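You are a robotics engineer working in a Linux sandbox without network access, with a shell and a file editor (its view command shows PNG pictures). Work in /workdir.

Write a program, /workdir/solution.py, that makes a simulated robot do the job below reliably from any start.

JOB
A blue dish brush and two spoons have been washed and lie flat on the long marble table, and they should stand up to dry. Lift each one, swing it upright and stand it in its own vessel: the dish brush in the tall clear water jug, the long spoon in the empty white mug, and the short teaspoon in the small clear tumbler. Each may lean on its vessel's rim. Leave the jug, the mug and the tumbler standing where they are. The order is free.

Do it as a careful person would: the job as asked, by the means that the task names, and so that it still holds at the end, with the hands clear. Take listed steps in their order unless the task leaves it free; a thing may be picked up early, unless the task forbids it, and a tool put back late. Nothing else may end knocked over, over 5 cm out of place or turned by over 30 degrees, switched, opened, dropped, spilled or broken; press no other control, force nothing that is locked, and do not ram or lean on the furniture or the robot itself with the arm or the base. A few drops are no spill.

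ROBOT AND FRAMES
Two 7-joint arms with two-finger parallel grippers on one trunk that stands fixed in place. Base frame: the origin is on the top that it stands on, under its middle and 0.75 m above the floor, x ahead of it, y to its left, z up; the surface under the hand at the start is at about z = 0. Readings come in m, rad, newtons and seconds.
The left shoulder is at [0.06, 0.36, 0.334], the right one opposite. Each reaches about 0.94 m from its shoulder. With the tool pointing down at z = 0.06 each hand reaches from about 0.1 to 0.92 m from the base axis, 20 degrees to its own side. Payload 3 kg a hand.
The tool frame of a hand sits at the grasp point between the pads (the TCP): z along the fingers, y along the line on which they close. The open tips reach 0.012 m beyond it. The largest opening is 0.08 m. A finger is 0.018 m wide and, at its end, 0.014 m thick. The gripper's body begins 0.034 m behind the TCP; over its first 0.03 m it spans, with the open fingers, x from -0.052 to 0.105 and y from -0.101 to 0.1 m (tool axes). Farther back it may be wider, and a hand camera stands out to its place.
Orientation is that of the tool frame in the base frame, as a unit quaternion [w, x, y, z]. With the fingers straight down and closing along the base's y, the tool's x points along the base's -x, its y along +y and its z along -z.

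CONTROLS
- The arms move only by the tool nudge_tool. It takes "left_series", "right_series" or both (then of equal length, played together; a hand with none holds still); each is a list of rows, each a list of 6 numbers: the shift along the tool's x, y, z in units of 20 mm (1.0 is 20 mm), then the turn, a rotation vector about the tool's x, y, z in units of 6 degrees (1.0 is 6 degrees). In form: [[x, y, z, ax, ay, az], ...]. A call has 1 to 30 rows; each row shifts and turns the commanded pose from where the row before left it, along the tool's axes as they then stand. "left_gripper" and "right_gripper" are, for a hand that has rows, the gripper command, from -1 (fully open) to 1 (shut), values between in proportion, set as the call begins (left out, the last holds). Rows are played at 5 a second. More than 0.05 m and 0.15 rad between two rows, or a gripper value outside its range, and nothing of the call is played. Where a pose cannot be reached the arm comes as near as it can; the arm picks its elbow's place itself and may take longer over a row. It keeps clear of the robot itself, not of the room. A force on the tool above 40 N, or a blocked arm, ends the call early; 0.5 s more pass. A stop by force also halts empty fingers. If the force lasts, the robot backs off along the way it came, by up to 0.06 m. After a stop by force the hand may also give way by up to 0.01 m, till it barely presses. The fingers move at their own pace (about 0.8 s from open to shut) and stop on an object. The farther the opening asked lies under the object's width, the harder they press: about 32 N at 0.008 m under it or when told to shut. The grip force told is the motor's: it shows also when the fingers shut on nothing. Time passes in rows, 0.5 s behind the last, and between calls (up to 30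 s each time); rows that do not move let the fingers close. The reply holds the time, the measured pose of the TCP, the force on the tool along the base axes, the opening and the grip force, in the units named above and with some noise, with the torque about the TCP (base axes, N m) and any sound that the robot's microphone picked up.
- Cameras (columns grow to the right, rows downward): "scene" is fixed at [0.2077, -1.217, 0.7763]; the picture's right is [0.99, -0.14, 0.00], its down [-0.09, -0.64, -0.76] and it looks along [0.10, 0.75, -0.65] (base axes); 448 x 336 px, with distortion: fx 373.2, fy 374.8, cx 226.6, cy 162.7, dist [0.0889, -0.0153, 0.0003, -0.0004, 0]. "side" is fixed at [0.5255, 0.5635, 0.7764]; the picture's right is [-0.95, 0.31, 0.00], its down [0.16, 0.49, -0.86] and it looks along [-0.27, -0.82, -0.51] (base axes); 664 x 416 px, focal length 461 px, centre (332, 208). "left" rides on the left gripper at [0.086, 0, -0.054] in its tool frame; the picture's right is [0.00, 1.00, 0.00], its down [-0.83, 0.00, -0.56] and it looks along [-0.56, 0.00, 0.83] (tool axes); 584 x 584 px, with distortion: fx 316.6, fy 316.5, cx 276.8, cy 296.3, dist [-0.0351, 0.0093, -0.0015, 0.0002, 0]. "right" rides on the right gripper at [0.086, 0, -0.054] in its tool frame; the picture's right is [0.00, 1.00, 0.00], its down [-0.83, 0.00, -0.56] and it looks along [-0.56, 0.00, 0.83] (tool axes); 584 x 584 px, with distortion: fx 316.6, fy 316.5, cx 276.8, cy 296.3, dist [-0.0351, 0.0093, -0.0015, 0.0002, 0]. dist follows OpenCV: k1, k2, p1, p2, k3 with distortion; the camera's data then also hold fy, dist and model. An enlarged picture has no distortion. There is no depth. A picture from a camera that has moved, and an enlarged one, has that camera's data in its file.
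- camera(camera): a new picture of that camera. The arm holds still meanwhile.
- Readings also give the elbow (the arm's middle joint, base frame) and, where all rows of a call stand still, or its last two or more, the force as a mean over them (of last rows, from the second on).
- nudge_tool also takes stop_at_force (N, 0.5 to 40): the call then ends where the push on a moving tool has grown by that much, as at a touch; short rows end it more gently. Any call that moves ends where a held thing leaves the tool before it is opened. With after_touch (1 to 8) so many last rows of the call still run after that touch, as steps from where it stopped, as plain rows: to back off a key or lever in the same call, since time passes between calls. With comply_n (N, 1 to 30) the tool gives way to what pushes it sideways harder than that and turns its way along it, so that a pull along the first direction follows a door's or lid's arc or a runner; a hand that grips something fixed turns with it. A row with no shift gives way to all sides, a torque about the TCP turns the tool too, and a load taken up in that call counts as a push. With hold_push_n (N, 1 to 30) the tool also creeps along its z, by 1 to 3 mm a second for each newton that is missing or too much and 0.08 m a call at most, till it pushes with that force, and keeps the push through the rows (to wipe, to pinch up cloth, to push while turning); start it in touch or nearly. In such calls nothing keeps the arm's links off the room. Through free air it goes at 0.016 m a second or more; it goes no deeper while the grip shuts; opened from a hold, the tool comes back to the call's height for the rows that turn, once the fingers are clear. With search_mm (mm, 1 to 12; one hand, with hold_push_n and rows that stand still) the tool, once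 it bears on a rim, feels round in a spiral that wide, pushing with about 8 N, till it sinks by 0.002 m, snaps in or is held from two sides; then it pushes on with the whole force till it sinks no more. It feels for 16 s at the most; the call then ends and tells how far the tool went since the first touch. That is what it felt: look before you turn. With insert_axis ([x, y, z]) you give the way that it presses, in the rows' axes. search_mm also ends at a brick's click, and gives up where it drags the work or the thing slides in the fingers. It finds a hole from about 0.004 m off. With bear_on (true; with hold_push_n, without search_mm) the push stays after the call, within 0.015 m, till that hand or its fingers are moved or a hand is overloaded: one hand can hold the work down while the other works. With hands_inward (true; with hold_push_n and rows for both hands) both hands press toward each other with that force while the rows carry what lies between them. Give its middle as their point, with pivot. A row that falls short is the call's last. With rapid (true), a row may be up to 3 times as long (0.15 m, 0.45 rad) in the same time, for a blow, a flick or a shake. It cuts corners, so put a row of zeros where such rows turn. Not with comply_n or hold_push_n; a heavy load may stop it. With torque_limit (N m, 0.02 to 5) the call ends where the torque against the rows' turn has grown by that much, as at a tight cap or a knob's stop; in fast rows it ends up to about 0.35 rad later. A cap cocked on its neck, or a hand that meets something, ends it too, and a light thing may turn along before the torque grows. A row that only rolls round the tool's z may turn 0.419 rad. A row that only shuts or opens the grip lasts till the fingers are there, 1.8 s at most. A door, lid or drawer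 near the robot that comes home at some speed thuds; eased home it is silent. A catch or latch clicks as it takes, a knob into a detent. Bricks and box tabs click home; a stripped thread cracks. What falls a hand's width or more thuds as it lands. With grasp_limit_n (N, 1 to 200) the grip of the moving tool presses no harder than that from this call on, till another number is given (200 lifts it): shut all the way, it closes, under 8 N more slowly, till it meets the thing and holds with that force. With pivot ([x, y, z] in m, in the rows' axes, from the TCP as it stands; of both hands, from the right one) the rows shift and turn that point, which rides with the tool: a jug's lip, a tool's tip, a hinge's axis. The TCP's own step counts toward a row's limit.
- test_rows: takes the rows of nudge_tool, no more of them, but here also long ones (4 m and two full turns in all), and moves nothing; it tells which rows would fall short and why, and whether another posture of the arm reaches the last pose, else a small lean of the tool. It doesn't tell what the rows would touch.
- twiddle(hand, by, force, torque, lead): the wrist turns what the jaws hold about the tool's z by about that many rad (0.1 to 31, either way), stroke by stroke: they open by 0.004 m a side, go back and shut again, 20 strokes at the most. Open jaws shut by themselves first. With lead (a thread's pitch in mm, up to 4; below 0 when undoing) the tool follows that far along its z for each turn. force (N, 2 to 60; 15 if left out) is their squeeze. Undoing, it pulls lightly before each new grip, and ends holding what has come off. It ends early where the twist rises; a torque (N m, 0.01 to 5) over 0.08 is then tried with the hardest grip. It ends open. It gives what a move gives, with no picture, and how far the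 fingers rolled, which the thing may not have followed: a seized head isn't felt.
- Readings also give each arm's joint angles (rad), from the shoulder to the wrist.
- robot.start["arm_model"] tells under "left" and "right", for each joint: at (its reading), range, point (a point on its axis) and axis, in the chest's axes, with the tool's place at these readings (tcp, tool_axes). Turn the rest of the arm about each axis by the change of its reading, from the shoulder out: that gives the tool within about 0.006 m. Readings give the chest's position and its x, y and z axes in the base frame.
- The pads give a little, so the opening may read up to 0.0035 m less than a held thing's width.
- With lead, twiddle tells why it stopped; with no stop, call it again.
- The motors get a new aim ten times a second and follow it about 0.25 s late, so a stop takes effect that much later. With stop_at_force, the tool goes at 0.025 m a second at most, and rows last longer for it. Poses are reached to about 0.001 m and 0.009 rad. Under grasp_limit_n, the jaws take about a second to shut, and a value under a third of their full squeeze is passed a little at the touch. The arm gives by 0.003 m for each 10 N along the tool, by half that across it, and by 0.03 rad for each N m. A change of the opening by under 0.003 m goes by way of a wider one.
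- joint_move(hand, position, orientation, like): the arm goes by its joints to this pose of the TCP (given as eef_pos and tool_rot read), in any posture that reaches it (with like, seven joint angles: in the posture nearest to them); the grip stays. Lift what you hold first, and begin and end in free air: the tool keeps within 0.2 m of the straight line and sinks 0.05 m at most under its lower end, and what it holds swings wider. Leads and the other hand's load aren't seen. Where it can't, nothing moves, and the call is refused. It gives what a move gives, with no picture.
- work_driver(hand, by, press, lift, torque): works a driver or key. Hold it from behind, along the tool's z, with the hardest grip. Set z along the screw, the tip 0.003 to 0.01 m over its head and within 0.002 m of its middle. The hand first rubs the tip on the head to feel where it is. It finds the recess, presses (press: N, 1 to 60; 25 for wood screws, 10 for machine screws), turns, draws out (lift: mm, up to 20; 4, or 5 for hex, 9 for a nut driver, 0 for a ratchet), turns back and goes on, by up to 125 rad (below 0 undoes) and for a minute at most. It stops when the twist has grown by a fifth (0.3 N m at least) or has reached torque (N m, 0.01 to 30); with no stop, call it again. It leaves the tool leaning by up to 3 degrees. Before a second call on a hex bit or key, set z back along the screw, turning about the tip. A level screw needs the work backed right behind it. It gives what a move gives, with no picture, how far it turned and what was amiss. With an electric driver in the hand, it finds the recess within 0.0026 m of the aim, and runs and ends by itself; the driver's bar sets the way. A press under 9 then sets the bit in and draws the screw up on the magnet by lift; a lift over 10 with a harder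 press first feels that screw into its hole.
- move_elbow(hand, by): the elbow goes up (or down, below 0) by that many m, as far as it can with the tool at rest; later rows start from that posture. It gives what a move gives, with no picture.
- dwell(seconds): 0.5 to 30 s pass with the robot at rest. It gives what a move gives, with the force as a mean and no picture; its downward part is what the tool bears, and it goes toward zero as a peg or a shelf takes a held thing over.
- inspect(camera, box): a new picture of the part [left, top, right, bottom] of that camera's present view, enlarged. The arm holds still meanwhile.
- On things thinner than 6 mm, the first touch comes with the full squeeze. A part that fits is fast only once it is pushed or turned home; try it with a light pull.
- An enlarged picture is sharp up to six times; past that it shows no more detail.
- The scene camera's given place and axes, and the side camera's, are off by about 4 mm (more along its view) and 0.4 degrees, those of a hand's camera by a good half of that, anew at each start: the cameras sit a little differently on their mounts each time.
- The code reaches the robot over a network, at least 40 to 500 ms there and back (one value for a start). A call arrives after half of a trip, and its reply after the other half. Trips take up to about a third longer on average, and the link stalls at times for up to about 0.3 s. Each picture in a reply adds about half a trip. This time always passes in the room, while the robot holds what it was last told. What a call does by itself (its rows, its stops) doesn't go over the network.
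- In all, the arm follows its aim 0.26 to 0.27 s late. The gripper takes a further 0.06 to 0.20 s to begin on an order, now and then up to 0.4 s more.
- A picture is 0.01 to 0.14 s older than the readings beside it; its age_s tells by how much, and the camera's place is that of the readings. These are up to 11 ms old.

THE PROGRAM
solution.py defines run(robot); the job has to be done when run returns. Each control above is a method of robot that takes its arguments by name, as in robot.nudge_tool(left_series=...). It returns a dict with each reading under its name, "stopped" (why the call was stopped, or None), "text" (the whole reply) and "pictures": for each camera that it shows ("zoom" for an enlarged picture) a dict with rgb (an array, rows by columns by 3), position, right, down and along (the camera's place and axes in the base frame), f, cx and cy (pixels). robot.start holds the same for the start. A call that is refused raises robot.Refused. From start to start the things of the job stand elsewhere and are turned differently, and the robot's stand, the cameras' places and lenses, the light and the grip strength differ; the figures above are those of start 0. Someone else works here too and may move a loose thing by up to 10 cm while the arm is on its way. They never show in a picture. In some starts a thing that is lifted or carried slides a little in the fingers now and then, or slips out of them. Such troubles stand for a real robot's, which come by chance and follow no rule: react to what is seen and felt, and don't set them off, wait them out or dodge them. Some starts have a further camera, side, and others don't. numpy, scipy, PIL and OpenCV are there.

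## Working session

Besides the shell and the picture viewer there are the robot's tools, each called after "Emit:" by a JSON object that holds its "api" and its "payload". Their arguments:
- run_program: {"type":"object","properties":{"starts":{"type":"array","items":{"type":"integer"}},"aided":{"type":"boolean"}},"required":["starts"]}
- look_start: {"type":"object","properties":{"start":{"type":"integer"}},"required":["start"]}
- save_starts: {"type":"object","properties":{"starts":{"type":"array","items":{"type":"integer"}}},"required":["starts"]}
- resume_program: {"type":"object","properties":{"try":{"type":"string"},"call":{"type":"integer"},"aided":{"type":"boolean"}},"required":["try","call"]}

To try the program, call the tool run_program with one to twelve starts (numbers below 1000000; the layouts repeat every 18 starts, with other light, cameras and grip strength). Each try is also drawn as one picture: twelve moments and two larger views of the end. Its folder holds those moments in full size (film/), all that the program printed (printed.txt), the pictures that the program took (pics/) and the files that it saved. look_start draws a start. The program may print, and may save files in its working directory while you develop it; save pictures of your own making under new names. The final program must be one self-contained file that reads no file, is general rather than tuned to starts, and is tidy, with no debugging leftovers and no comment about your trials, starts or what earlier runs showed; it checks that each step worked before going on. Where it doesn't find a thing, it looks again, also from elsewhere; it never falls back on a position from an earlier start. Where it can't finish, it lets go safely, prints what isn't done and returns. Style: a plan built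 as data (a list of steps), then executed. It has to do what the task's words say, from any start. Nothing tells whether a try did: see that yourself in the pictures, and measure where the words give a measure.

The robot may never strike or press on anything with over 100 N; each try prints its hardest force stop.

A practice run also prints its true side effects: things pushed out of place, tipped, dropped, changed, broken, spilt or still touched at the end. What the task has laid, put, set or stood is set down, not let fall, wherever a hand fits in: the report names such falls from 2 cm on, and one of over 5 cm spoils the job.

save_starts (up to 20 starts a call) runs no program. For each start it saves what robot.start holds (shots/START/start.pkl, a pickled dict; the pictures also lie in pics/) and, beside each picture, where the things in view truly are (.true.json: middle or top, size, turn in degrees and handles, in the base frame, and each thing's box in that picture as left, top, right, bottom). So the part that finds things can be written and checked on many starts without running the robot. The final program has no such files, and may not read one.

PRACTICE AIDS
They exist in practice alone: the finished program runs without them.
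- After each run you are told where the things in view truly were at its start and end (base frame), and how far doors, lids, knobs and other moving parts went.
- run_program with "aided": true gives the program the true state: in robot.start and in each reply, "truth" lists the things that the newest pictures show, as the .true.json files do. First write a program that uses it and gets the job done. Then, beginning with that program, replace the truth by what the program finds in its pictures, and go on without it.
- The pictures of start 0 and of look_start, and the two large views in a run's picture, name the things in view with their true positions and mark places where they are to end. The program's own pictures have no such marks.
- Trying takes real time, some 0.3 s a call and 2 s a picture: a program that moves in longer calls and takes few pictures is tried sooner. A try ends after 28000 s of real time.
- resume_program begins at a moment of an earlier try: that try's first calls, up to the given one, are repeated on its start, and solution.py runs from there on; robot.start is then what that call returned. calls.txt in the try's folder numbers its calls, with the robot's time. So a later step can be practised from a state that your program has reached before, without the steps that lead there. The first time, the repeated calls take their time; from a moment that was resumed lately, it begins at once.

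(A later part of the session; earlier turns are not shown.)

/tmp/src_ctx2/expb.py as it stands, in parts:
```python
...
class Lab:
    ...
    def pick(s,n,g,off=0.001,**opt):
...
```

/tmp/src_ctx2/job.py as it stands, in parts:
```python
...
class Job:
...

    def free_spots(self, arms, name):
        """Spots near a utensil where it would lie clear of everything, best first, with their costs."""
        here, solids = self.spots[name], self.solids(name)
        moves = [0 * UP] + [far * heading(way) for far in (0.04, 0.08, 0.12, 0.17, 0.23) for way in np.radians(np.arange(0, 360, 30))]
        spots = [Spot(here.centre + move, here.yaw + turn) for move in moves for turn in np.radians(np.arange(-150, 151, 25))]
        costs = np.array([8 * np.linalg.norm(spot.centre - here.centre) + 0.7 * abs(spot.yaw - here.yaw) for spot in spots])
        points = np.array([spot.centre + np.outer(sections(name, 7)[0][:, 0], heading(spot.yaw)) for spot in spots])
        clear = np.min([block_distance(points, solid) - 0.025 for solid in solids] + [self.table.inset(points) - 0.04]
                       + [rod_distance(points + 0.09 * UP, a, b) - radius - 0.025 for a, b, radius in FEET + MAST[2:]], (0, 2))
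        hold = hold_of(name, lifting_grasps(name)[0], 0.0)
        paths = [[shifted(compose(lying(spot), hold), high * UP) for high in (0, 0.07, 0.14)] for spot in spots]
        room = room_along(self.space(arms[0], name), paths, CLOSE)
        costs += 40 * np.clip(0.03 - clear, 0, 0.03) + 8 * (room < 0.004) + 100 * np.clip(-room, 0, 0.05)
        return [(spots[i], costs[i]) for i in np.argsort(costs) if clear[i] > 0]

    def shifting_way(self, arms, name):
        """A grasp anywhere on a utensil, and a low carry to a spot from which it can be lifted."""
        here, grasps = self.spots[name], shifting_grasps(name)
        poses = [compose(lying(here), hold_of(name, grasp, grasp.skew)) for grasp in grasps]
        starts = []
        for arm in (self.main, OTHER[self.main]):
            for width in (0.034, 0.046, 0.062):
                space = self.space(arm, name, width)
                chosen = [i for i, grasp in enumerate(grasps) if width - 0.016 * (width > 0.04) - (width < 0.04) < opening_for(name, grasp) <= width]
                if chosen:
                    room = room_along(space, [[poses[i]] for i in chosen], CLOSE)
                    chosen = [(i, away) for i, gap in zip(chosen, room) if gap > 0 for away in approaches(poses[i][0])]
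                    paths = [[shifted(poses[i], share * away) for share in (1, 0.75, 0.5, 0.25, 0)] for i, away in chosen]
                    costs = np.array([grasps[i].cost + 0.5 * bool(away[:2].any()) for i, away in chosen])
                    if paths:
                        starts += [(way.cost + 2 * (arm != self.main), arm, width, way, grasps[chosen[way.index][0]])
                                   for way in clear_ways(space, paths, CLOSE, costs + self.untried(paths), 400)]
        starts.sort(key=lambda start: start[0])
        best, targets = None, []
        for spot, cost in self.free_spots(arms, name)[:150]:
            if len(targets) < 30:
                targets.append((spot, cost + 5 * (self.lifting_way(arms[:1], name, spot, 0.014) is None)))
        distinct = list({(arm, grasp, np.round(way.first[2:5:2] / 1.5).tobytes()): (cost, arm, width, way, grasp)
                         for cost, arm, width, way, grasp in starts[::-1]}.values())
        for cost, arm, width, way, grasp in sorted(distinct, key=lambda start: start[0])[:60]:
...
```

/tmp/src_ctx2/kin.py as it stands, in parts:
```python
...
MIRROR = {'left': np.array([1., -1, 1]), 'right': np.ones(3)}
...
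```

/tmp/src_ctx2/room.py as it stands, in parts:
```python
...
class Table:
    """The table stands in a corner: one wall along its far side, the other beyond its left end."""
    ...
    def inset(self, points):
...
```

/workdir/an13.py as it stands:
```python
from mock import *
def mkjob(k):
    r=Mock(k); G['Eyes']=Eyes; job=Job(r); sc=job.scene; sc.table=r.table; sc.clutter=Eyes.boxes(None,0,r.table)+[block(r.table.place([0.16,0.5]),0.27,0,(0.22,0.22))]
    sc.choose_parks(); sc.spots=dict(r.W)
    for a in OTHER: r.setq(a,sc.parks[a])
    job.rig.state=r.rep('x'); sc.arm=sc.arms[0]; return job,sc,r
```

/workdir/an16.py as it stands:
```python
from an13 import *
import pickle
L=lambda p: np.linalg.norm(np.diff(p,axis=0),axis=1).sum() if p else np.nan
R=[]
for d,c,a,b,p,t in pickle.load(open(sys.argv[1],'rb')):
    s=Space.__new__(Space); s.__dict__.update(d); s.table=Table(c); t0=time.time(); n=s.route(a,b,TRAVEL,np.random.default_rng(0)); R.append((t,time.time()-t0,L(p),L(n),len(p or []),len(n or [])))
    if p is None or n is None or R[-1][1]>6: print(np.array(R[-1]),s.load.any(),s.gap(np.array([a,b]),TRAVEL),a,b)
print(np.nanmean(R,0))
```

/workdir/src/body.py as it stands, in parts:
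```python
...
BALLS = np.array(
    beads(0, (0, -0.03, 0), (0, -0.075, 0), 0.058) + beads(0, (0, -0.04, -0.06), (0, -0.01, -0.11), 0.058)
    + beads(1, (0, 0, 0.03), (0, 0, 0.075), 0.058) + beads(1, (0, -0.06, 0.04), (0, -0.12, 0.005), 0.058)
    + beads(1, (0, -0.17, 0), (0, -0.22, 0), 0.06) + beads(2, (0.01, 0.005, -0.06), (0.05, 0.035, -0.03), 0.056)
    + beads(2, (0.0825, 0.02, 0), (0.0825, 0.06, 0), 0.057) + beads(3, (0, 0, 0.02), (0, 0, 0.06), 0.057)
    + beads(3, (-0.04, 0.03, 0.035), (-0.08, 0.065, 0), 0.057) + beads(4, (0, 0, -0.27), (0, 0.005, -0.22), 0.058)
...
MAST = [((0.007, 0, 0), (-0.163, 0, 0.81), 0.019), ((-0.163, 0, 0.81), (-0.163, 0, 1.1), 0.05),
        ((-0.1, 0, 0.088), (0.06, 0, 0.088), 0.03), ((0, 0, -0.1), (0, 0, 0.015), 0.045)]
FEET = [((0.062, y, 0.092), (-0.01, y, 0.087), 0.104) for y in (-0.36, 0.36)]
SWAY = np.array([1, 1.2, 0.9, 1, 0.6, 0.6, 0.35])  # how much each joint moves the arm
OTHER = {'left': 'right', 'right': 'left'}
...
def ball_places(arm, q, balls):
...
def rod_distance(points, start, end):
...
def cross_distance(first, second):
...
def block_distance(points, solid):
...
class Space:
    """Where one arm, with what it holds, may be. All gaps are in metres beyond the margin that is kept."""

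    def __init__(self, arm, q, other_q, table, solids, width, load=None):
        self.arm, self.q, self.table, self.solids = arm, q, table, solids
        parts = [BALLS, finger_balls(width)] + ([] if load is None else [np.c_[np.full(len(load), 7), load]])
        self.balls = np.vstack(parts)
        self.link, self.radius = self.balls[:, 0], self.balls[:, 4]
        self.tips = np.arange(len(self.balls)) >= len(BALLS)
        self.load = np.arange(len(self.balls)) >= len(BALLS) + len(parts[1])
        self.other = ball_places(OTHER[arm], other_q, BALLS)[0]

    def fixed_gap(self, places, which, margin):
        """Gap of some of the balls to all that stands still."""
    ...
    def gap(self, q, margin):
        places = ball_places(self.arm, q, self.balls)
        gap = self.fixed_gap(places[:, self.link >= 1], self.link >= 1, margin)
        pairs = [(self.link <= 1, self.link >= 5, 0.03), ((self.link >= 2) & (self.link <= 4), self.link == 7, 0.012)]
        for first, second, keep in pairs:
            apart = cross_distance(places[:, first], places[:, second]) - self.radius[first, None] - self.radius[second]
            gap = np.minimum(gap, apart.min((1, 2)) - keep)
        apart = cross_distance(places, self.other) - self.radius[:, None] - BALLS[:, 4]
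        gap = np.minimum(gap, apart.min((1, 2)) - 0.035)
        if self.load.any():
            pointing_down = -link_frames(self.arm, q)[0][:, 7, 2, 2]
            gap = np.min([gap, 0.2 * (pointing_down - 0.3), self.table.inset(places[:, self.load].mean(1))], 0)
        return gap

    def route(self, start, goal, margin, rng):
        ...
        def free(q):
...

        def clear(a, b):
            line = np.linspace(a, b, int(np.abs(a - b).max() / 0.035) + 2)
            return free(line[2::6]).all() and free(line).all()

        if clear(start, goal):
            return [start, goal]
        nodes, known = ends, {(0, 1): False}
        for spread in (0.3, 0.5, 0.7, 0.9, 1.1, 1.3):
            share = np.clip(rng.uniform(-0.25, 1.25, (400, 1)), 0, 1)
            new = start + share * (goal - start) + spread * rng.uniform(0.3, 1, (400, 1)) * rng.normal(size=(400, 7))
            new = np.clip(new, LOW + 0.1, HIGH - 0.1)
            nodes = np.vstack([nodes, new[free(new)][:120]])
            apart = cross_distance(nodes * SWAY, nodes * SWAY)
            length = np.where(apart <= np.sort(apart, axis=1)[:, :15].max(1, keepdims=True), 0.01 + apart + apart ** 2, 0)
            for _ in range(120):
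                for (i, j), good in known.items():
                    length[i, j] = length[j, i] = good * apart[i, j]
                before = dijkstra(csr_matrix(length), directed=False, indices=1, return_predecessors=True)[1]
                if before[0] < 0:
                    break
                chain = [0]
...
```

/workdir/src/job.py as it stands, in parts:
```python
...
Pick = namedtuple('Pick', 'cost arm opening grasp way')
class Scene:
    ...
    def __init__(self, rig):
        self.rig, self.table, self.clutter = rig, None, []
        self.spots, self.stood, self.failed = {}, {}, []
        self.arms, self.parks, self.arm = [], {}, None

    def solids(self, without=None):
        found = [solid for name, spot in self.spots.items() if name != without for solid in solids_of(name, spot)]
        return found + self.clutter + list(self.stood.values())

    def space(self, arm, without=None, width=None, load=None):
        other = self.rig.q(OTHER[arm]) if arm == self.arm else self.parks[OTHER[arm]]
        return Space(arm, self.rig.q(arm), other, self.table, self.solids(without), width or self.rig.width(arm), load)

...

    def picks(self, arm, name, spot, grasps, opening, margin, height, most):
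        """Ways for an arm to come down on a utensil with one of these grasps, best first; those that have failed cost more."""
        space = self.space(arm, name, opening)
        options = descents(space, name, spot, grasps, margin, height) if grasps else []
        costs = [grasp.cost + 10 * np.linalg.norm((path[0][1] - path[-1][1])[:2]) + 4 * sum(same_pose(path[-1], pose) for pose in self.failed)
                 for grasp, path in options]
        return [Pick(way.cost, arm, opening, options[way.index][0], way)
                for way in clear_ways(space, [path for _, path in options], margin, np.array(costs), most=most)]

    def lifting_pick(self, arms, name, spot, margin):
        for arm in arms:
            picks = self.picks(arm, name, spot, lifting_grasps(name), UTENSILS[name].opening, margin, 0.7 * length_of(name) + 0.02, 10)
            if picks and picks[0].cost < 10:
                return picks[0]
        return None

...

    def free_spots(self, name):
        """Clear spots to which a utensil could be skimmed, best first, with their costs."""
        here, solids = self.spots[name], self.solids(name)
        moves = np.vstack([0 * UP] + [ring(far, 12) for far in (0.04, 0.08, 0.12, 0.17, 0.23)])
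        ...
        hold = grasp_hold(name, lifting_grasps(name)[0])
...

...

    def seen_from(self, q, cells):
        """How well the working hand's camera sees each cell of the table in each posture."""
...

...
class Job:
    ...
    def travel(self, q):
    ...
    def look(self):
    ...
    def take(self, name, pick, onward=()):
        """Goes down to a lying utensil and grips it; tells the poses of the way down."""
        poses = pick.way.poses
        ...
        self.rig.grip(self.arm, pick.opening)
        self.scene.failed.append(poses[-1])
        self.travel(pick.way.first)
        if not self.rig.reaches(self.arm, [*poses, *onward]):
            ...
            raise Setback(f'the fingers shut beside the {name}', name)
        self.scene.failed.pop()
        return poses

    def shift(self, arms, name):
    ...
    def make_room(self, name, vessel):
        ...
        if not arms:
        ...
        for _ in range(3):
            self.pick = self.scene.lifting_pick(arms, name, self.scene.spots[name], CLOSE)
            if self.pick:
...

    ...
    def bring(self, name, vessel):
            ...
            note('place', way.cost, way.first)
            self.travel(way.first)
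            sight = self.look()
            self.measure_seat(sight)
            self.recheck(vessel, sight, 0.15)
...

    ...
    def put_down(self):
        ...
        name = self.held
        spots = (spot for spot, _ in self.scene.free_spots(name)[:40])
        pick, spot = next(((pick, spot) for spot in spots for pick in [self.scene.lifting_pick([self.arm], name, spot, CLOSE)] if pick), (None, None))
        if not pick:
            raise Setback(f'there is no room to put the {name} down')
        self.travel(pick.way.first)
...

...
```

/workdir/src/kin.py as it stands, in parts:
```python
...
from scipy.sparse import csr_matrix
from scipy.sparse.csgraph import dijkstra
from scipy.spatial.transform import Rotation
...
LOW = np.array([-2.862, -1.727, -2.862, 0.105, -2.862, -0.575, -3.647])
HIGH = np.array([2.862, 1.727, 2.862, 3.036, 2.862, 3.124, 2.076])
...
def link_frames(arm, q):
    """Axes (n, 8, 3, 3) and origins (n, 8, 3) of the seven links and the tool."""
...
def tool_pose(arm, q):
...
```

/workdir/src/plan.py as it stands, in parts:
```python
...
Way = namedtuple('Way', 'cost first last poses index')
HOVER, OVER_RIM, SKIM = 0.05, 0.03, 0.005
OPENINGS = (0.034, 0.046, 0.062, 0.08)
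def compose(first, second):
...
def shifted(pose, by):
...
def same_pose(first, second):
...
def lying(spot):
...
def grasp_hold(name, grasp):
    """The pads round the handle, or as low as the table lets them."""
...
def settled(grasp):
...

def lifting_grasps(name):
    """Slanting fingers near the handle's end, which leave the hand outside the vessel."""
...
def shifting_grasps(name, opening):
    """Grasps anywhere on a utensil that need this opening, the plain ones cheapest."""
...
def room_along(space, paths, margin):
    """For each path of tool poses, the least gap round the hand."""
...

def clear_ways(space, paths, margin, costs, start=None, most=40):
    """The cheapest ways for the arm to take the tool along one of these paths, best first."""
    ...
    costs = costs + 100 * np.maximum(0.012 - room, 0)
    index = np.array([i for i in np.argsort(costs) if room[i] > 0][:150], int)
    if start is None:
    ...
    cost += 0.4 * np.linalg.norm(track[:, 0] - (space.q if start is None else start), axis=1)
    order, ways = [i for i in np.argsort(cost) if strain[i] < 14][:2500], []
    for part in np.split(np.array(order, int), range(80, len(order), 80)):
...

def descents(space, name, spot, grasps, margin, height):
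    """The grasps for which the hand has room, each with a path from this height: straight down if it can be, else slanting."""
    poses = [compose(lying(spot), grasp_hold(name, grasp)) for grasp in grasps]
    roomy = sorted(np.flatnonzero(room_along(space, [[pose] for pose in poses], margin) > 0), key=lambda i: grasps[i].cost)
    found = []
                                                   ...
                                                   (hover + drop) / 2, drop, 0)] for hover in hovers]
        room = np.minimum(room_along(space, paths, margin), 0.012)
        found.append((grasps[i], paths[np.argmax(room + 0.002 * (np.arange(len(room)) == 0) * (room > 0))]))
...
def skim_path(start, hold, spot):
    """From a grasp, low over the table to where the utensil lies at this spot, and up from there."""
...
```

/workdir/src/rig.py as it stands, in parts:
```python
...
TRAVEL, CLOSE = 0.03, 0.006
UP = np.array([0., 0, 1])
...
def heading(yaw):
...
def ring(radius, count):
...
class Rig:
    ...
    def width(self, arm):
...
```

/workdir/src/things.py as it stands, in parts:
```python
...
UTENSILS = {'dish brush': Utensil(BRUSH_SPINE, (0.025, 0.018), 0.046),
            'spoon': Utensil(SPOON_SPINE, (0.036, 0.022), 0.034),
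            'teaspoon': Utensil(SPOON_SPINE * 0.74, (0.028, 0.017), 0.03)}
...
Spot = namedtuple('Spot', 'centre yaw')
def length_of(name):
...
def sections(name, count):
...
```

```bash
cd /workdir; cat > an17.py <<'E'
from an13 import *
import pickle
def why(s,q,m):
    P=ball_places(s.arm,q,s.balls); out={}
    for nm,w in [('L%d'%l,(s.link==l)&~s.load) for l in range(1,8)]+[('load',s.load)]:
        if w.any(): out[nm]=s.fixed_gap(P[:,w],w,m)[0]
    for nm,(f,g,k) in zip(('self1','self2'),[(s.link<=1,s.link>=5,.03),((s.link>=2)&(s.link<=4),s.link==7,.012)]):
        out[nm]=(cross_distance(P[:,f],P[:,g])-s.radius[f,None]-s.radius[g]).min()-k
    out['other']=(cross_distance(P,s.other)-s.radius[:,None]-BALLS[:,4]).min()-.035
    if s.load.any(): out['steep']=0.2*(-link_frames(s.arm,q)[0][0,7,2,2]-.3); out['inset']=s.table.inset(P[:,s.load].mean(1))[0]
    return ' '.join('%s %.3f'%(k,v) for k,v in sorted(out.items(),key=lambda x:x[1])[:4])
for f in ('/tmp/r1.pkl','/tmp/r2.pkl'):
  for d,c,a,b,p,t in pickle.load(open(f,'rb')):
    if t<8: continue
    s=Space.__new__(Space); s.__dict__.update(d); s.table=Table(c); print(s.arm,c,a,b)
    for q in np.linspace(a,b,7): print('   ',tool_pose(s.arm,q)[1],link_frames(s.arm,q)[1][0,3],why(s,q,TRAVEL))
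E
python3 an17.py
```

```text
right [ 0.29 -0.08  0.  ] [-2.514 -0.982 -1.506  2.793 -1.14   1.815  0.182] [ 0.969 -1.017 -1.217  2.704 -0.809  1.133 -1.228]
    [-0.045 -0.154  0.133] [ 0.222 -0.141  0.514] load -0.008 L7 0.017 L5 0.039 self2 0.044
    [-0.166 -0.271  0.138] [ 0.075 -0.089  0.516] inset -0.048 L3 -0.015 load -0.014 L4 -0.007
    [-0.185 -0.447  0.147] [-0.075 -0.126  0.518] inset -0.085 L3 -0.029 load -0.013 L2 0.014
    [-0.083 -0.602  0.162] [-0.18  -0.239  0.519] load -0.005 inset 0.001 self2 0.026 self1 0.072
    [ 0.103 -0.662  0.181] [-0.206 -0.39   0.521] load -0.005 self2 0.020 self1 0.079 L7 0.099
    [ 0.298 -0.59   0.205] [-0.146 -0.529  0.523] L7 -0.008 self2 0.015 load 0.032 self1 0.090
    [ 0.414 -0.404  0.234] [-0.02  -0.613  0.525] load -0.007 self2 0.014 L7 0.091 self1 0.106
right [0.29 0.12 0.  ] [-0.174 -1.196  1.834  2.149  0.513  1.14  -1.403] [-0.488 -0.772  0.921  2.753  0.905  1.143 -2.112]
    [0.092 0.121 0.133] [-0.224 -0.229  0.43 ] load -0.017 L5 -0.007 L4 -0.007 other 0.009
    [0.165 0.099 0.184] [-0.203 -0.215  0.462] L4 -0.054 other -0.026 L5 0.013 self2 0.017
    [0.232 0.059 0.223] [-0.18  -0.206  0.493] L4 -0.107 L3 -0.005 load 0.020 self2 0.020
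    [0.288 0.005 0.247] [-0.154 -0.201  0.522] L4 -0.036 L3 -0.017 load 0.001 self2 0.023
    [ 0.331 -0.058  0.259] [-0.127 -0.201  0.549] L3 0.005 L4 0.014 self2 0.027 load 0.027
    [ 0.357 -0.124  0.257] [-0.099 -0.206  0.574] load 0.004 self2 0.031 L2 0.040 L3 0.048
    [ 0.367 -0.188  0.245] [-0.072 -0.215  0.595] load -0.008 self2 0.034 L2 0.043 L3 0.099
right [0.19 0.22 0.  ] [ 0.131 -0.972  1.897  2.156  0.19   0.711 -1.58 ] [-1.123  1.395  1.927  2.387 -1.381  1.83  -3.527]
    [-0.124  0.175  0.167] [-0.224 -0.319  0.49 ] load 0.000 self2 0.019 L5 0.045 other 0.049
    [-0.017  0.162  0.206] [-0.128 -0.267  0.584] L4 -0.030 L5 -0.028 other -0.018 L6 0.012
    [0.096 0.129 0.246] [ 0.001 -0.261  0.64 ] L4 -0.079 other -0.015 load 0.019 L5 0.025
    [0.212 0.075 0.277] [ 0.132 -0.31   0.649] load 0.009 self2 0.034 L4 0.047 other 0.047
    [ 0.323 -0.002  0.294] [ 0.23  -0.403  0.61 ] load -0.019 self2 0.034 L7 0.100 steep 0.126
    [ 0.418 -0.1    0.292] [ 0.274 -0.511  0.529] self2 0.033 load 0.043 L7 0.056 L6 0.066
    [ 0.486 -0.212  0.276] [ 0.262 -0.602  0.418] L7 -0.014 load -0.007 L6 -0.007 self2 0.029
right [-0.24  0.23  0.  ] [ 0.   -0.7   0.    2.25  0.    1.55  0.  ] [-0.446 -1.013  2.212  1.709  0.981  0.958  1.072]
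    [ 0.398 -0.36   0.516] [-0.08  -0.36   0.629] self2 0.043 L3 0.093 L7 0.126 L5 0.137
    [ 0.395 -0.198  0.565] [-0.097 -0.319  0.617] self2 0.044 L5 0.096 L2 0.136 L3 0.138
    [ 0.345 -0.025  0.56 ] [-0.115 -0.278  0.597] self2 0.044 L4 0.071 L3 0.097 L2 0.105
    [0.254 0.132 0.493] [-0.133 -0.241  0.569] L4 -0.038 other -0.031 L3 0.033 self2 0.044
    [0.133 0.242 0.371] [-0.15  -0.21   0.535] L4 -0.100 other -0.094 L3 -0.001 self2 0.043
    [-0.008  0.287  0.219] [-0.164 -0.187  0.497] other -0.098 L4 -0.057 L7 0.002 L3 0.004
    [-0.158  0.26   0.069] [-0.177 -0.174  0.459] L7 0.002 L4 0.009 L3 0.018 L6 0.025
right [-0.24  0.23  0.  ] [-0.193 -0.834  2.081  2.167  1.07   0.828  1.32 ] [ 0.   -0.7   0.    2.25  0.    1.55  0.  ]
    [-0.098  0.156  0.079] [-0.182 -0.239  0.517] L5 -0.007 L7 0.003 L4 0.006 self2 0.025
    [0.028 0.19  0.198] [-0.162 -0.241  0.542] L4 -0.058 other -0.037 L5 -0.003 L3 0.029
    [0.154 0.165 0.317] [-0.141 -0.252  0.567] L4 -0.080 other -0.033 L3 0.029 self2 0.040
    [0.266 0.083 0.419] [-0.121 -0.271  0.591] L4 0.007 other 0.030 self2 0.045 L3 0.064
    [ 0.35  -0.044  0.491] [-0.104 -0.297  0.609] self2 0.044 L4 0.102 L3 0.121 L2 0.123
    [ 0.397 -0.199  0.523] [-0.09  -0.327  0.622] self2 0.044 L3 0.129 L5 0.133 L2 0.145
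    [ 0.398 -0.36   0.516] [-0.08  -0.36   0.629] self2 0.043 L3 0.093 L7 0.126 L5 0.137
left [-0.24  0.23  0.  ] [-0.8  -0.7   0.    2.25  0.    1.55  0.  ] [ 0.932  0.369  0.715  2.777 -2.378 -0.158  0.718]
    [0.296 0.603 0.516] [-0.038  0.259  0.629] self2 0.043 L2 0.125 L1 0.136 L5 0.137
    [0.413 0.577 0.45 ] [-0.011  0.309  0.649] self2 0.044 L2 0.163 L3 0.183 L1 0.184
    [0.529 0.443 0.379] [0.034 0.334 0.659] self2 0.044 L1 0.191 L2 0.192 L3 0.197
    [0.54  0.216 0.279] [0.082 0.33  0.658] self2 0.044 L1 0.181 L7 0.199 L2 0.205
    [0.374 0.018 0.165] [0.119 0.298 0.649] self2 0.044 L7 0.088 L6 0.132 L4 0.161
    [ 0.102 -0.008  0.083] [0.134 0.247 0.631] L7 -0.035 L6 0.001 L5 0.027 self2 0.044
    [-0.098  0.156  0.069] [0.119 0.19  0.606] L5 -0.010 L7 -0.006 L6 0.010 L4 0.015
```

```bash
cd /workdir; python3 - <<'E'
def sub(f,a,b,cnt=1):
    s=open(f).read(); assert a in s,(f,a); open(f,'w').write(s.replace(a,b,cnt))
sub('src/body.py','''        for spread in (0.3, 0.5, 0.7, 0.9, 1.1, 1.3):
            share = np.clip(rng.uniform(-0.25, 1.25, (400, 1)), 0, 1)
            new = start + share * (goal - start) + spread * rng.uniform(0.3, 1, (400, 1)) * rng.normal(size=(400, 7))
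            new = np.clip(new, LOW + 0.1, HIGH - 0.1)
            nodes = np.vstack([nodes, new[free(new)][:120]])
''','''        for spread in np.linspace(0.3, 1.2, 14):
            share = np.clip(rng.uniform(-0.25, 1.25, (400, 1)), 0, 1)
            new = start + share * (goal - start)
            if len(nodes) > 200:
                parts = connected_components(csr_matrix(length), directed=False)[1]
                crowding = (apart < 1.0).sum(1) * np.bincount(parts)[parts] ** 0.5
                new = nodes[rng.choice(len(nodes), 400, p=(1 / crowding) / (1 / crowding).sum())]
            new = np.clip(new + spread * rng.uniform(0.3, 1, (400, 1)) * rng.normal(size=(400, 7)), LOW + 0.1, HIGH - 0.1)
            nodes = np.vstack([nodes, new[free(new)][:120]])
''')
sub('src/kin.py','import dijkstra','import connected_components, dijkstra')
E
python3 an16.py /tmp/r1.pkl & python3 an16.py /tmp/r2.pkl; wait
```

```text
[19.372  2.307    nan  6.192  0.     4.   ] True [-0.008 -0.007] [-2.514 -0.982 -1.506  2.793 -1.14   1.815  0.182] [ 0.969 -1.017 -1.217  2.704 -0.809  1.133 -1.228]
[17.075  2.761    nan    nan  0.     0.   ] True [-0.017 -0.008] [-0.174 -1.196  1.834  2.149  0.513  1.14  -1.403] [-0.488 -0.772  0.921  2.753  0.905  1.143 -2.112]
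[1.627 0.722 3.029 2.994 4.152 4.37 ]
[15.88  4.24   nan   nan  0.    0.  ] True [ 0.    -0.014] [ 0.131 -0.972  1.897  2.156  0.19   0.711 -1.58 ] [-1.123  1.395  1.927  2.387 -1.381  1.83  -3.527]
[12.054  4.977    nan  9.31   0.     5.   ] False [0.043 0.002] [ 0.   -0.7   0.    2.25  0.    1.55  0.  ] [-0.446 -1.013  2.212  1.709  0.981  0.958  1.072]
[ 8.895 12.5    9.307 12.869  7.     7.   ] False [-0.007  0.043] [-0.193 -0.834  2.081  2.167  1.07   0.828  1.32 ] [ 0.   -0.7   0.    2.25  0.    1.55  0.  ]
[1.88  1.087 3.524 3.627 3.941 4.373]
```

```bash
cd /workdir; python3 - <<'E'
def sub(f,a,b,cnt=1):
    s=open(f).read(); assert a in s,(f,a); open(f,'w').write(s.replace(a,b,cnt))
sub('src/body.py','''        if self.load.any():
''','''        x, y, z = places[:, self.link <= 5].T
        before_mast, own_side = self.table.facing * (x + MAST_LEAN * z), -MIRROR[self.arm][1] * y
        gap = np.minimum(gap, np.maximum(before_mast, own_side).min(0) + 0.02)
        if self.load.any():
''')
sub('src/body.py','FEET = [','MAST_LEAN = 0.21\nFEET = [')
sub('src/job.py','''        """Ways for an arm to come down on a utensil with one of these grasps, best first; those that have failed cost more."""
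        space = self.space(arm, name, opening)
        options = descents(space, name, spot, grasps, margin, height) if grasps else []
        costs = [grasp.cost + 10 * np.linalg.norm((path[0][1] - path[-1][1])[:2]) + 4 * sum(same_pose(path[-1], pose) for pose in self.failed)
                 for grasp, path in options]
        return [Pick(way.cost, arm, opening, options[way.index][0], way)
                for way in clear_ways(space, [path for _, path in options], margin, np.array(costs), most=most)]
''','''        """Ways for an arm to come down on a utensil with one of these grasps, best first."""
        space = self.space(arm, name, opening)
        options = descents(space, name, spot, grasps, margin, height) if grasps else []
        costs = np.array([grasp.cost + 10 * np.linalg.norm((path[0][1] - path[-1][1])[:2]) for grasp, path in options])
        ways = clear_ways(space, [path for _, path in options], margin, costs, most=most)
        return [Pick(way.cost, arm, opening, options[way.index][0], way) for way in ways]
''')
sub('src/job.py',"self.spots, self.stood, self.failed = {}, {}, []","self.spots, self.stood, self.failed = {}, {}, {arm: [] for arm in OTHER}")
sub('src/job.py',"return Space(arm, self.rig.q(arm), other, self.table, self.solids(without), width or self.rig.width(arm), load)",
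 "return Space(arm, self.rig.q(arm), other, self.table, self.solids(without), width or self.rig.width(arm), load, self.failed[arm])")
sub('src/body.py','''table, solids, width, load=None):
        self.arm, self.q, self.table, self.solids = arm, q, table, solids
''','''table, solids, width, load, shunned):
        self.arm, self.q, self.table, self.solids, self.shunned = arm, q, table, solids, shunned
''')
sub('src/plan.py','''    order, ways = [i''','''    for q in space.shunned:
        cost += 3 * np.exp(-np.linalg.norm(track[:, 0] - q, axis=1) / 0.25) + 2 * np.exp(-np.linalg.norm(track[:, 0] - q, axis=1) / 1.5)
    order, ways = [i''')
sub('src/job.py',"        self.scene.failed.append(poses[-1])\n","        self.scene.failed[self.arm].append(pick.way.first)\n")
sub('src/job.py',"        self.scene.failed.pop()\n        return poses\n","        self.scene.failed[self.arm].pop()\n")
sub('src/job.py',"and grips it; tells the poses of the way down.","and grips it.")
sub('src/job.py','''            self.travel(way.first)
            sight = self.look()
''','''            self.scene.failed[self.arm].append(way.first)
            self.travel(way.first)
            self.scene.failed[self.arm].pop()
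            sight = self.look()
''')
E
timeout 280 python3 mock.py -v 2 2>&1 | grep -v -e width -e floor -e '-- ' | cut -c1-200 > /tmp/m1.txt & timeout 280 python3 mock.py 14 10 11 0 2>&1 | cut -c1-400 > /tmp/m2.txt; wait; cat /tmp/m1.txt /tmp/m2.txt
```

```text
setback: there is no room to grip the teaspoon
[0 18s] shift left spoon (0.93, 0.057, -0.175, -1.0, 0.0, 0.0) Spot(centre=array([0.014, 0.138, 0.   ]), yaw=np.float64(-0.03490658503988653)) 3.525
[0 19s] lift left spoon (0.0, 0.036, 0.785, 1.0, 0.0, 0.0) 3.1715
[0 20s] place 1.8839 [ 1.22   0.588  1.986  2.435 -0.396  1.126 -1.935]
[0 32s] shift right dish brush (0.68, 0.074, -0.0, -1.0, 0.0, 0.0) Spot(centre=array([-0.155,  0.286,  0.   ]), yaw=np.float64(1.6406094968746698)) 3.966
[0 45s] shift right dish brush (1.08, 0.05, -0.0, -1.0, 0.0, 0.0) Spot(centre=array([-0.135,  0.251,  0.   ]), yaw=np.float64(2.0769418098792607)) 3.3885
[0 55s] shift right dish brush (1.97, 0.01, -0.175, -1.0, 0.0, 0.0) Spot(centre=array([-0.17 ,  0.271,  0.   ]), yaw=np.float64(2.076941809882461)) 4.4543
setback: there is no room to lift the dish brush
setback: there is no room to grip the teaspoon
[0 66s] shift right dish brush (1.48, 0.025, -0.0, -1.0, 0.0, 0.0) Spot(centre=array([-0.13 ,  0.271,  0.   ]), yaw=np.float64(2.0769418098851142)) 3.7791
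[0 75s] shift right dish brush (1.97, 0.01, -0.175, -1.0, 0.0, 0.0) Spot(centre=array([-0.165,  0.251,  0.   ]), yaw=np.float64(2.0769418098881425)) 4.8694
[0 85s] shift right dish brush (1.08, 0.05, -0.0, -1.0, 0.0, 0.0) Spot(centre=array([-0.125,  0.251,  0.   ]), yaw=np.float64(2.0769418098908523)) 3.5106
setback: there is no room to lift the dish brush
setback: there is no room to grip the teaspoon
[0 96s] shift right dish brush (1.08, 0.05, -0.0, -1.0, 0.0, 0.0) Spot(centre=array([-0.165,  0.251,  0.   ]), yaw=np.float64(2.0769418098933805)) 4.2008
[0 105s] shift right dish brush (1.72, 0.01, -0.0, -1.0, 0.0, 0.0) Spot(centre=array([-0.145,  0.286,  0.   ]), yaw=np.float64(2.0769418098959087)) 4.1967
[0 113s] shift right dish brush (1.72, 0.01, -0.0, -1.0, 0.0, 0.0) Spot(centre=array([-0.165,  0.251,  0.   ]), yaw=np.float64(2.076941809898228)) 4.6964
setback: there is no room to lift the dish brush
setback: there is no room to grip the teaspoon
[0 125s] shift right dish brush (1.72, 0.01, -0.0, -1.0, 0.0, 0.0) Spot(centre=array([-0.145,  0.286,  0.   ]), yaw=np.float64(2.076941809900929)) 4.1617
[0 133s] shift right dish brush (1.72, 0.01, -0.0, -1.0, 0.0, 0.0) Spot(centre=array([-0.165,  0.251,  0.   ]), yaw=np.float64(2.076941809903248)) 4.6964
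[0 142s] shift right dish brush (1.72, 0.01, -0.0, -1.0, 0.0, 0.0) Spot(centre=array([-0.145,  0.286,  0.   ]), yaw=np.float64(2.0769418099059496)) 4.1617
setback: there is no room to lift the dish brush
setback: there is no room to grip the teaspoon
NOT DONE teaspoon
[0 153s] shift right dish brush (1.72, 0.01, -0.0, -1.0, 0.0, 0.0) Spot(centre=array([-0.165,  0.251,  0.   ]), yaw=np.float64(2.0769418099082686)) 4.6964
[0 163s] shift right dish brush (1.72, 0.01, -0.0, -1.0, 0.0, 0.0) Spot(centre=array([-0.145,  0.286,  0.   ]), yaw=np.float64(2.07694180991097)) 4.1617
[0 172s] shift right dish brush (1.72, 0.01, -0.0, -1.0, 0.0, 0.0) Spot(centre=array([-0.165,  0.251,  0.   ]), yaw=np.float64(2.076941809913289)) 4.6964
setback: there is no room to lift the dish brush
NOT DONE dish brush
2 done 1 {'j': 86, 'c': 60, 'n': 170} 172s  [] 
14 done 3 {'j': 69, 'c': 30, 'n': 66} 47s shift right teaspoon (0.62, 0.07, -0.349, -1.0, 0.0, 0.0)  | shift left spoon (0.28, 0.076, 0.0, 1.0, 0.0, 0.0)  [] 
10 done 3 {'j': 103, 'c': 30, 'n': 66} 39s shift left teaspoon (0.37, 0.07, -0.175, 1.0, 0.0, 0.0)  | shift left spoon (1.33, 0.038, -0.175, -1.0, 0.0, 0.0)  [] 
11 done 3 {'j': 112, 'c': 30, 'n': 66} 42s shift right spoon (0.12, 0.095, 0.0, 1.0, 0.0, 0.0)  | shift left spoon (0.62, 0.095, 0.349, -1.0, 0.0, 0.0)  [] 
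0 done 3 {'j': 86, 'c': 33, 'n': 75} 49s shift left teaspoon (0.12, 0.07, 0.0, 1.0, 0.0, 0.0)  | shift right spoon (0.28, 0.076, 0.0, 1.0, 0.0, 0.0)  | shift right brush (0.62, 0.124, 0.349, -1.0, 0.0, 0.0)  [] 
```

```bash
cd /workdir; cat > an14.py <<'E'
from an13 import *
job,sc,r=mkjob(2); del sc.spots['spoon']; name='dish brush'
print(sc.spots[name])
for s,c in sc.free_spots(name)[:8]:
    p=sc.lifting_pick(['left'],name,s,0.012); print(s,c,p and p.cost)
good=[]
for x in np.arange(-0.3,0.15,0.04):
  for y in np.arange(0.08,0.7,0.04):
    for yaw in np.radians(np.arange(0,360,30)):
        s=Spot(np.array([x,y,0]),yaw); pts=s.centre+sections(name,7)[0][:,:1]*heading(yaw)
        if min(block_distance(pts,b).min() for b in sc.solids(name))<0.03 or sc.table.inset(pts).min()<0.02 or min((rod_distance(pts+0.09*UP,a,b)-r).min() for a,b,r in FEET+MAST[2:])<0: continue
        if room_along(sc.space('left',name,0.046),[[compose(lying(s),grasp_hold(name,lifting_grasps(name)[0]))]],CLOSE)[0]<0.005: continue
        p=sc.lifting_pick(['left'],name,s,0.012)
        if p: good.append((round(x,2),round(y,2),round(np.degrees(yaw)),round(p.cost,1)))
print([tuple(map(float,g)) for g in good])
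E
python3 an14.py
```

```text
Spot(centre=array([-0.19 ,  0.306,  0.   ]), yaw=np.float64(1.6406094968746698))
Spot(centre=array([-0.155,  0.286,  0.   ]), yaw=np.float64(2.076941809873252)) 0.6254326190990076 None
Spot(centre=array([-0.15 ,  0.306,  0.   ]), yaw=np.float64(2.076941809873252)) 0.780808763888826 None
Spot(centre=array([-0.17 ,  0.271,  0.   ]), yaw=np.float64(2.076941809873252)) 0.8706423066269334 None
Spot(centre=array([-0.121,  0.266,  0.   ]), yaw=np.float64(2.076941809873252)) 0.984894950652629 None
Spot(centre=array([-0.15 ,  0.237,  0.   ]), yaw=np.float64(2.5132741228718345)) 1.2508652381980152 None
Spot(centre=array([-0.19 ,  0.306,  0.   ]), yaw=np.float64(2.076941809873252)) 1.3433288236018992 None
Spot(centre=array([-0.19 ,  0.266,  0.   ]), yaw=np.float64(2.076941809873252)) 1.5352020573489675 None
Spot(centre=array([-0.19 ,  0.386,  0.   ]), yaw=np.float64(1.2042771838760875)) 1.6211636908278655 None
[(-0.3, 0.64, 180.0, 3.3), (-0.3, 0.64, 210.0, 2.6), (-0.3, 0.68, 180.0, 3.3), (-0.26, 0.64, 180.0, 3.8), (-0.26, 0.68, 0.0, 2.5), (-0.26, 0.68, 180.0, 2.7), (-0.22, 0.64, 180.0, 4.0), (-0.22, 0.64, 330.0, 1.4), (-0.22, 0.68, 0.0, 1.4), (-0.22, 0.68, 180.0, 2.7), (-0.18, 0.16, 300.0, 3.5), (-0.18, 0.4, 60.0, 3.8), (-0.18, 0.4, 90.0, 5.2), (-0.18, 0.44, 240.0, 2.6), (-0.18, 0.48, 240.0, 2.2), (-0.18, 0.52, 270.0, 1.7), (-0.18, 0.56, 270.0, 1.3), (-0.18, 0.6, 300.0, 1.3), (-0.18, 0.64, 180.0, 4.1), (-0.18, 0.64, 330.0, 1.4), (-0.18, 0.68, 180.0, 2.7), (-0.14, 0.16, 300.0, 3.8), (-0.14, 0.44, 240.0, 2.9), (-0.14, 0.48, 240.0, 2.3), (-0.14, 0.52, 240.0, 1.9), (-0.14, 0.56, 240.0, 2.0), (-0.14, 0.56, 270.0, 1.7), (-0.14, 0.56, 300.0, 2.0), (-0.14, 0.6, 300.0, 1.4), (-0.14, 0.64, 180.0, 4.0), (-0.14, 0.64, 330.0, 1.5), (-0.14, 0.68, 180.0, 2.8), (-0.1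, 0.2, 330.0, 3.3), (-0.1, 0.24, 330.0, 4.4), (-0.1, 0.52, 210.0, 3.2), (-0.1, 0.52, 240.0, 2.0), (-0.1, 0.56, 240.0, 1.7), (-0.1, 0.6, 240.0, 2.1), (-0.1, 0.6, 300.0, 1.3), (-0.1, 0.64, 180.0, 3.9), (-0.1, 0.64, 330.0, 1.8), (-0.1, 0.68, 180.0, 2.7), (-0.06, 0.2, 330.0, 3.4), (-0.06, 0.24, 330.0, 4.0), (-0.06, 0.52, 210.0, 3.1), (-0.06, 0.56, 210.0, 2.5), (-0.06, 0.56, 240.0, 1.5), (-0.06, 0.6, 180.0, 4.6), (-0.06, 0.6, 210.0, 2.0), (-0.06, 0.6, 240.0, 1.4), (-0.06, 0.6, 300.0, 1.3), (-0.06, 0.64, 180.0, 2.9), (-0.06, 0.64, 210.0, 1.6), (-0.06, 0.64, 330.0, 1.4), (-0.06, 0.68, 180.0, 2.5), (-0.02, 0.08, 180.0, 5.0), (-0.02, 0.12, 180.0, 4.8), (-0.02, 0.16, 180.0, 6.1), (-0.02, 0.24, 0.0, 2.8), (-0.02, 0.24, 150.0, 4.7), (-0.02, 0.52, 210.0, 2.8), (-0.02, 0.56, 180.0, 4.3), (-0.02, 0.56, 210.0, 2.3), (-0.02, 0.56, 240.0, 1.5), (-0.02, 0.6, 180.0, 3.4), (-0.02, 0.6, 210.0, 1.9), (-0.02, 0.6, 240.0, 2.2), (-0.02, 0.6, 300.0, 1.6), (-0.02, 0.6, 330.0, 2.2), (-0.02, 0.64, 180.0, 2.7), (-0.02, 0.64, 210.0, 1.6), (-0.02, 0.64, 330.0, 1.7), (-0.02, 0.68, 0.0, 2.3), (-0.02, 0.68, 180.0, 2.3), (0.02, 0.08, 180.0, 3.1), (0.02, 0.08, 330.0, 2.8), (0.02, 0.12, 180.0, 3.4), (0.02, 0.16, 0.0, 3.5), (0.02, 0.16, 180.0, 4.6), (0.02, 0.2, 0.0, 3.8), (0.02, 0.2, 150.0, 3.1), (0.02, 0.52, 210.0, 2.6), (0.02, 0.52, 330.0, 2.9), (0.02, 0.56, 180.0, 3.3), (0.02, 0.56, 210.0, 2.2), (0.02, 0.56, 330.0, 1.8), (0.02, 0.6, 180.0, 2.9), (0.02, 0.6, 210.0, 1.9), (0.02, 0.6, 240.0, 2.2), (0.02, 0.6, 300.0, 2.0), (0.02, 0.6, 330.0, 2.0), (0.02, 0.64, 0.0, 3.2), (0.02, 0.64, 180.0, 2.5), (0.02, 0.64, 210.0, 2.0), (0.02, 0.64, 330.0, 2.0), (0.02, 0.68, 0.0, 1.5), (0.02, 0.68, 180.0, 2.1), (0.06, 0.08, 150.0, 4.8), (0.06, 0.08, 330.0, 4.3), (0.06, 0.12, 150.0, 2.5), (0.06, 0.16, 150.0, 2.5), (0.06, 0.2,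 150.0, 2.8), (0.06, 0.24, 30.0, 3.4), (0.06, 0.48, 330.0, 3.5), (0.06, 0.52, 210.0, 2.3), (0.06, 0.52, 330.0, 2.0), (0.06, 0.56, 210.0, 1.9), (0.06, 0.56, 300.0, 1.5), (0.06, 0.56, 330.0, 1.8), (0.06, 0.6, 150.0, 5.9), (0.06, 0.6, 210.0, 1.6), (0.06, 0.6, 240.0, 1.4), (0.06, 0.6, 300.0, 1.9), (0.06, 0.6, 330.0, 1.5), (0.06, 0.64, 150.0, 4.6), (0.06, 0.64, 210.0, 2.3), (0.06, 0.64, 330.0, 1.3), (0.1, 0.52, 300.0, 1.7), (0.1, 0.56, 300.0, 1.3), (0.1, 0.6, 240.0, 1.9), (0.1, 0.6, 300.0, 2.1), (0.14, 0.56, 270.0, 2.2)]
```

```bash
cd /workdir; python3 - <<'E'
def sub(f,a,b,cnt=1):
    s=open(f).read(); assert a in s,(f,a); open(f,'w').write(s.replace(a,b,cnt))
s=open('src/plan.py').read(); i=s.index("    order, ways = [i for i"); j=s.index("def descents(")
s=s[:i]+'''    order, ways = np.array([i for i in np.argsort(cost) if strain[i] < 14], int), {}
    for _ in range(40):
        part, order = order[:80], order[80:]
        gap = np.full(len(part), np.inf)
        for k in range(pos.shape[1])[::-1]:
            gap[gap > 0] = np.minimum(gap[gap > 0], space.gap(track[part[gap > 0], k], margin))
        cost[part] += 50 * np.maximum(np.minimum(room[index[part]], 0.02) - gap, 0)
        for i in sorted(part[gap > 0], key=lambda i: cost[i]):
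            ways.setdefault(index[i], Way(cost[i], track[i, 0], track[i, -1], paths[index[i]], index[i]))
        order = order[~np.isin(index[order], list(ways))]
        if len(ways) >= most or not len(order):
            break
    return sorted(ways.values(), key=lambda way: way.cost)


'''+s[j:]
s=s.replace("if room[i] > 0][:150], int)","if room[i] > 0][:300], int)").replace("start=None, most=40","start=None, most=20")
open('src/plan.py','w').write(s)
s=open('src/job.py').read(); i=s.index("    def free_spots("); j=s.index("    def seen_from(")
s=s[:i]+'''    def free_spots(self, arms, name):
        """Clear spots to which a utensil could be skimmed, with their costs; those where one of these arms can lift it come first."""
        here, solids = self.spots[name], self.solids(name)
        moves = np.vstack([0 * UP] + [ring(far, 12) for far in (0.04, 0.08, 0.12, 0.17, 0.23)])
        moves, turns = np.repeat(moves, 15, 0), np.tile(np.radians(np.arange(-175, 176, 25)), len(moves))
        share, along = np.linspace(0, 1, 13)[:, None, None], sections(name, 7)[0][:, :1]
        points = (here.centre + share * moves)[:, :, None] + along * heading(here.yaw + share[..., 0] * turns)[:, :, None]
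        clear = np.min([block_distance(points, solid) for solid in solids] + [self.table.inset(points) + 0.01]
                       + [rod_distance(points, *MAST[3][:2]) - MAST[3][2]], (0, 3))
        room = np.min([rod_distance(points[-1] + 0.09 * UP, a, b) - radius for a, b, radius in FEET + MAST[2:]], (0, 2))
        usable = (clear.min(0) >= np.minimum(clear[0] - 0.002, 0.028)) & (clear[-1] > 0.03)
        costs = (8 * np.linalg.norm(moves, axis=1) + 0.7 * np.abs(turns) + 40 * np.clip(0.06 - np.minimum(clear[-1], room + 0.02), 0, 0.1))[usable]
        spots = [Spot(here.centre + move, here.yaw + turn) for move, turn in zip(moves[usable], turns[usable])]
        hold, totals = grasp_hold(name, lifting_grasps(name)[0]), costs + 15
        paths = [[shifted(compose(lying(spot), hold), share * lift_height(name) * UP) for share in (1, 0.6, 0.3, 0)] for spot in spots]
        for arm in arms:
            for way in clear_ways(self.space(arm, name, UTENSILS[name].opening), paths, 0.012, costs + 2 * self.arms.index(arm), most=60):
                totals[way.index] = min(totals[way.index], way.cost)
        return [(spots[i], totals[i]) for i in np.argsort(totals)[:100]]

    def shifting(self, arms, name):
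        """A pick anywhere on a utensil, and a way to skim it to a spot where one of these arms can lift it, or to a freer one."""
        picks = [pick._replace(cost=pick.cost + 2 * rank) for rank, arm in enumerate(self.arms) for opening in OPENINGS
                 for pick in self.picks(arm, name, self.spots[name], shifting_grasps(name, opening), opening, CLOSE, HOVER, 80)]
        kinds = {}
        for pick in sorted(picks, key=lambda pick: pick.cost):
            kinds.setdefault((pick.arm, *np.round(pick.way.first / 1.2), round(pick.grasp.tilt * 2), round(pick.grasp.back / 0.04)), pick)
        spots = [(spot, cost) for spot, cost in self.free_spots(arms, name) if not same_pose(lying(spot), lying(self.spots[name]))]
        best = np.inf, None
        for pick in list(kinds.values())[:25]:
            if not spots or pick.cost + spots[0][1] + 1 > best[0]:
                break
            paths = [skim_path(pick.way.poses[-1], grasp_hold(name, settled(pick.grasp)), spot) for spot, _ in spots]
            costs = np.array([pick.cost + cost for _, cost in spots])
            for way in clear_ways(self.space(pick.arm, name, pick.opening), paths, CLOSE, costs, pick.way.last, 1)[:1]:
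                best = min(best, (way.cost, (pick, way.poses, spots[way.index][0])), key=lambda option: option[0])
        return best[1]

'''+s[j:]
s=s.replace("margin, 0.7 * length_of(name) + 0.02, 10)","margin, lift_height(name), 18)")
s=s.replace('''        spots = (spot for spot, _ in self.scene.free_spots(name)[:40])
        pick, spot = next(((pick, spot) for spot in spots for pick in [self.scene.lifting_pick([self.arm], name, spot, CLOSE)] if pick), (None, None))
        if not pick:
''','''        for spot, _ in self.scene.free_spots([self.arm], name)[:10]:
            pick = self.scene.lifting_pick([self.arm], name, spot, CLOSE)
            if pick:
                break
        else:
''')
s=s.replace("def lifting_pick(self, arms, name, spot, margin):","def lifting_pick(self, arms, name, spot):").replace("UTENSILS[name].opening, margin, lift_height","UTENSILS[name].opening, lift_height")
s=s.replace("name, spot, CLOSE)","name, spot)").replace("name, self.scene.spots[name], CLOSE)","name, self.scene.spots[name])").replace("opening, CLOSE, HOVER, 80)","opening, HOVER, 80)")
s=s.replace("grasps, opening, margin, height, most):","grasps, opening, height, most):").replace("grasps, margin, height) if","grasps, height) if").replace("options], margin, costs, most=most)","options], CLOSE, costs, most=most)")
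open('src/job.py','w').write(s)
sub('src/plan.py','def descents(space, name, spot, grasps, margin, height):','def descents(space, name, spot, grasps, height):')
sub('src/plan.py','for pose in poses], margin) > 0)','for pose in poses], CLOSE) > 0)')
sub('src/plan.py','np.minimum(room_along(space, paths, margin), 0.012)','np.minimum(room_along(space, paths, CLOSE), 0.012)')
sub('src/plan.py','def lifting_grasps(name):','''def lift_height(name):
    return 0.7 * length_of(name) + 0.02


def lifting_grasps(name):''')
E
(timeout 570 python3 mock.py 0 1 2 3 4 5 6 7 8 > /tmp/m1.txt 2>&1 &) ; timeout 570 python3 mock.py 9 10 11 12 13 14 15 16 17 > /tmp/m2.txt 2>&1 ; sleep 45; cat /tmp/m1.txt /tmp/m2.txt | sed 's/shift //g' | cut -c1-330
```

```text
0 done 3 {'j': 75, 'c': 33, 'n': 76} 41s left teaspoon (0.12, 0.07, 0.0, 1.0, 0.0, 0.0)  | right spoon (0.62, 0.095, 0.349, 1.0, 0.0, 0.0)  | right brush (0.62, 0.124, -0.349, -1.0, 0.0, 0.0)  [] 
1 done 3 {'j': 62, 'c': 30, 'n': 67} 19s right brush (1.495, 0.124, -0.96, -1.0, 0.0, 0.0)  | right teaspoon (8.895, 0.006, 0.96, 1.0, 0.262, -0.028)  ['setback: there is no room to grip the teaspoon'] 
2 done 1 {'j': 93, 'c': 60, 'n': 170} 166s left spoon (0.93, 0.057, -0.175, -1.0, 0.0, 0.0)  | right brush (0.68, 0.074, -0.0, -1.0, 0.0, 0.0)  | right brush (0.53, 0.099, 0.175, -1.0, 0.0, 0.0)  | right brush (0.28, 0.099, -0.0, -1.0, 0.0, 0.0)  | right brush (0.12, 0.124, -0.0, -1.0, 0.0, 0.0)  | right brush (0.12, 0.124, -0.0
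9 done 3 {'j': 51, 'c': 30, 'n': 66} 17s left teaspoon (4.215, 0.13, -0.96, -1.0, 0.0, 0.0)  | left brush (0.12, 0.124, 0.0, 1.0, 0.0, 0.0)  [] 
10 done 3 {'j': 95, 'c': 33, 'n': 75} 54s left teaspoon (0.37, 0.07, -0.175, 1.0, 0.0, 0.0)  | left teaspoon (0.62, 0.07, 0.349, 1.0, 0.0, 0.0)  | left spoon (3.37, 0.095, 0.873, 1.0, -0.524, 0.0)  [] 
11 done 3 {'j': 92, 'c': 30, 'n': 66} 34s right spoon (0.12, 0.095, 0.0, 1.0, 0.0, 0.0)  | right spoon (1.37, 0.095, 0.175, 1.0, 0.262, 0.0)  [] 
12 done 3 {'j': 84, 'c': 36, 'n': 84} 48s right teaspoon (2.77, 0.084, -0.873, -1.0, -0.262, 0.0)  | right teaspoon (3.605, 0.117, -0.785, -1.0, 0.0, 0.0)  | right spoon (1.73, 0.019, 0.175, -1.0, 0.0, 0.0)  | right brush (0.945, 0.124, -0.576, -1.0, 0.0, 0.0)  [] 
13 done 3 {'j': 79, 'c': 27, 'n': 58} 23s left spoon (0.37, 0.095, -0.175, 1.0, 0.0, 0.0)  [] 
14 done 3 {'j': 74, 'c': 30, 'n': 66} 30s right teaspoon (0.62, 0.07, -0.349, -1.0, 0.0, 0.0)  | left spoon (0.12, 0.095, 0.0, 1.0, 0.0, 0.0)  [] 
15 done 3 {'j': 92, 'c': 33, 'n': 75} 34s left teaspoon (0.28, 0.056, 0.0, 1.0, 0.0, 0.0)  | left spoon (0.37, 0.095, 0.175, -1.0, 0.0, 0.0)  | right brush (1.77, 0.149, -0.873, -1.0, 0.0, 0.0)  [] 
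16 done 3 {'j': 56, 'c': 24, 'n': 48} 8s  [] 
17 done 3 {'j': 69, 'c': 30, 'n': 66} 24s right spoon (0.62, 0.095, -0.349, 1.0, 0.0, 0.0)  | right brush (0.52, 0.149, 0.0, 1.0, 0.0, 0.0)  [] 
```

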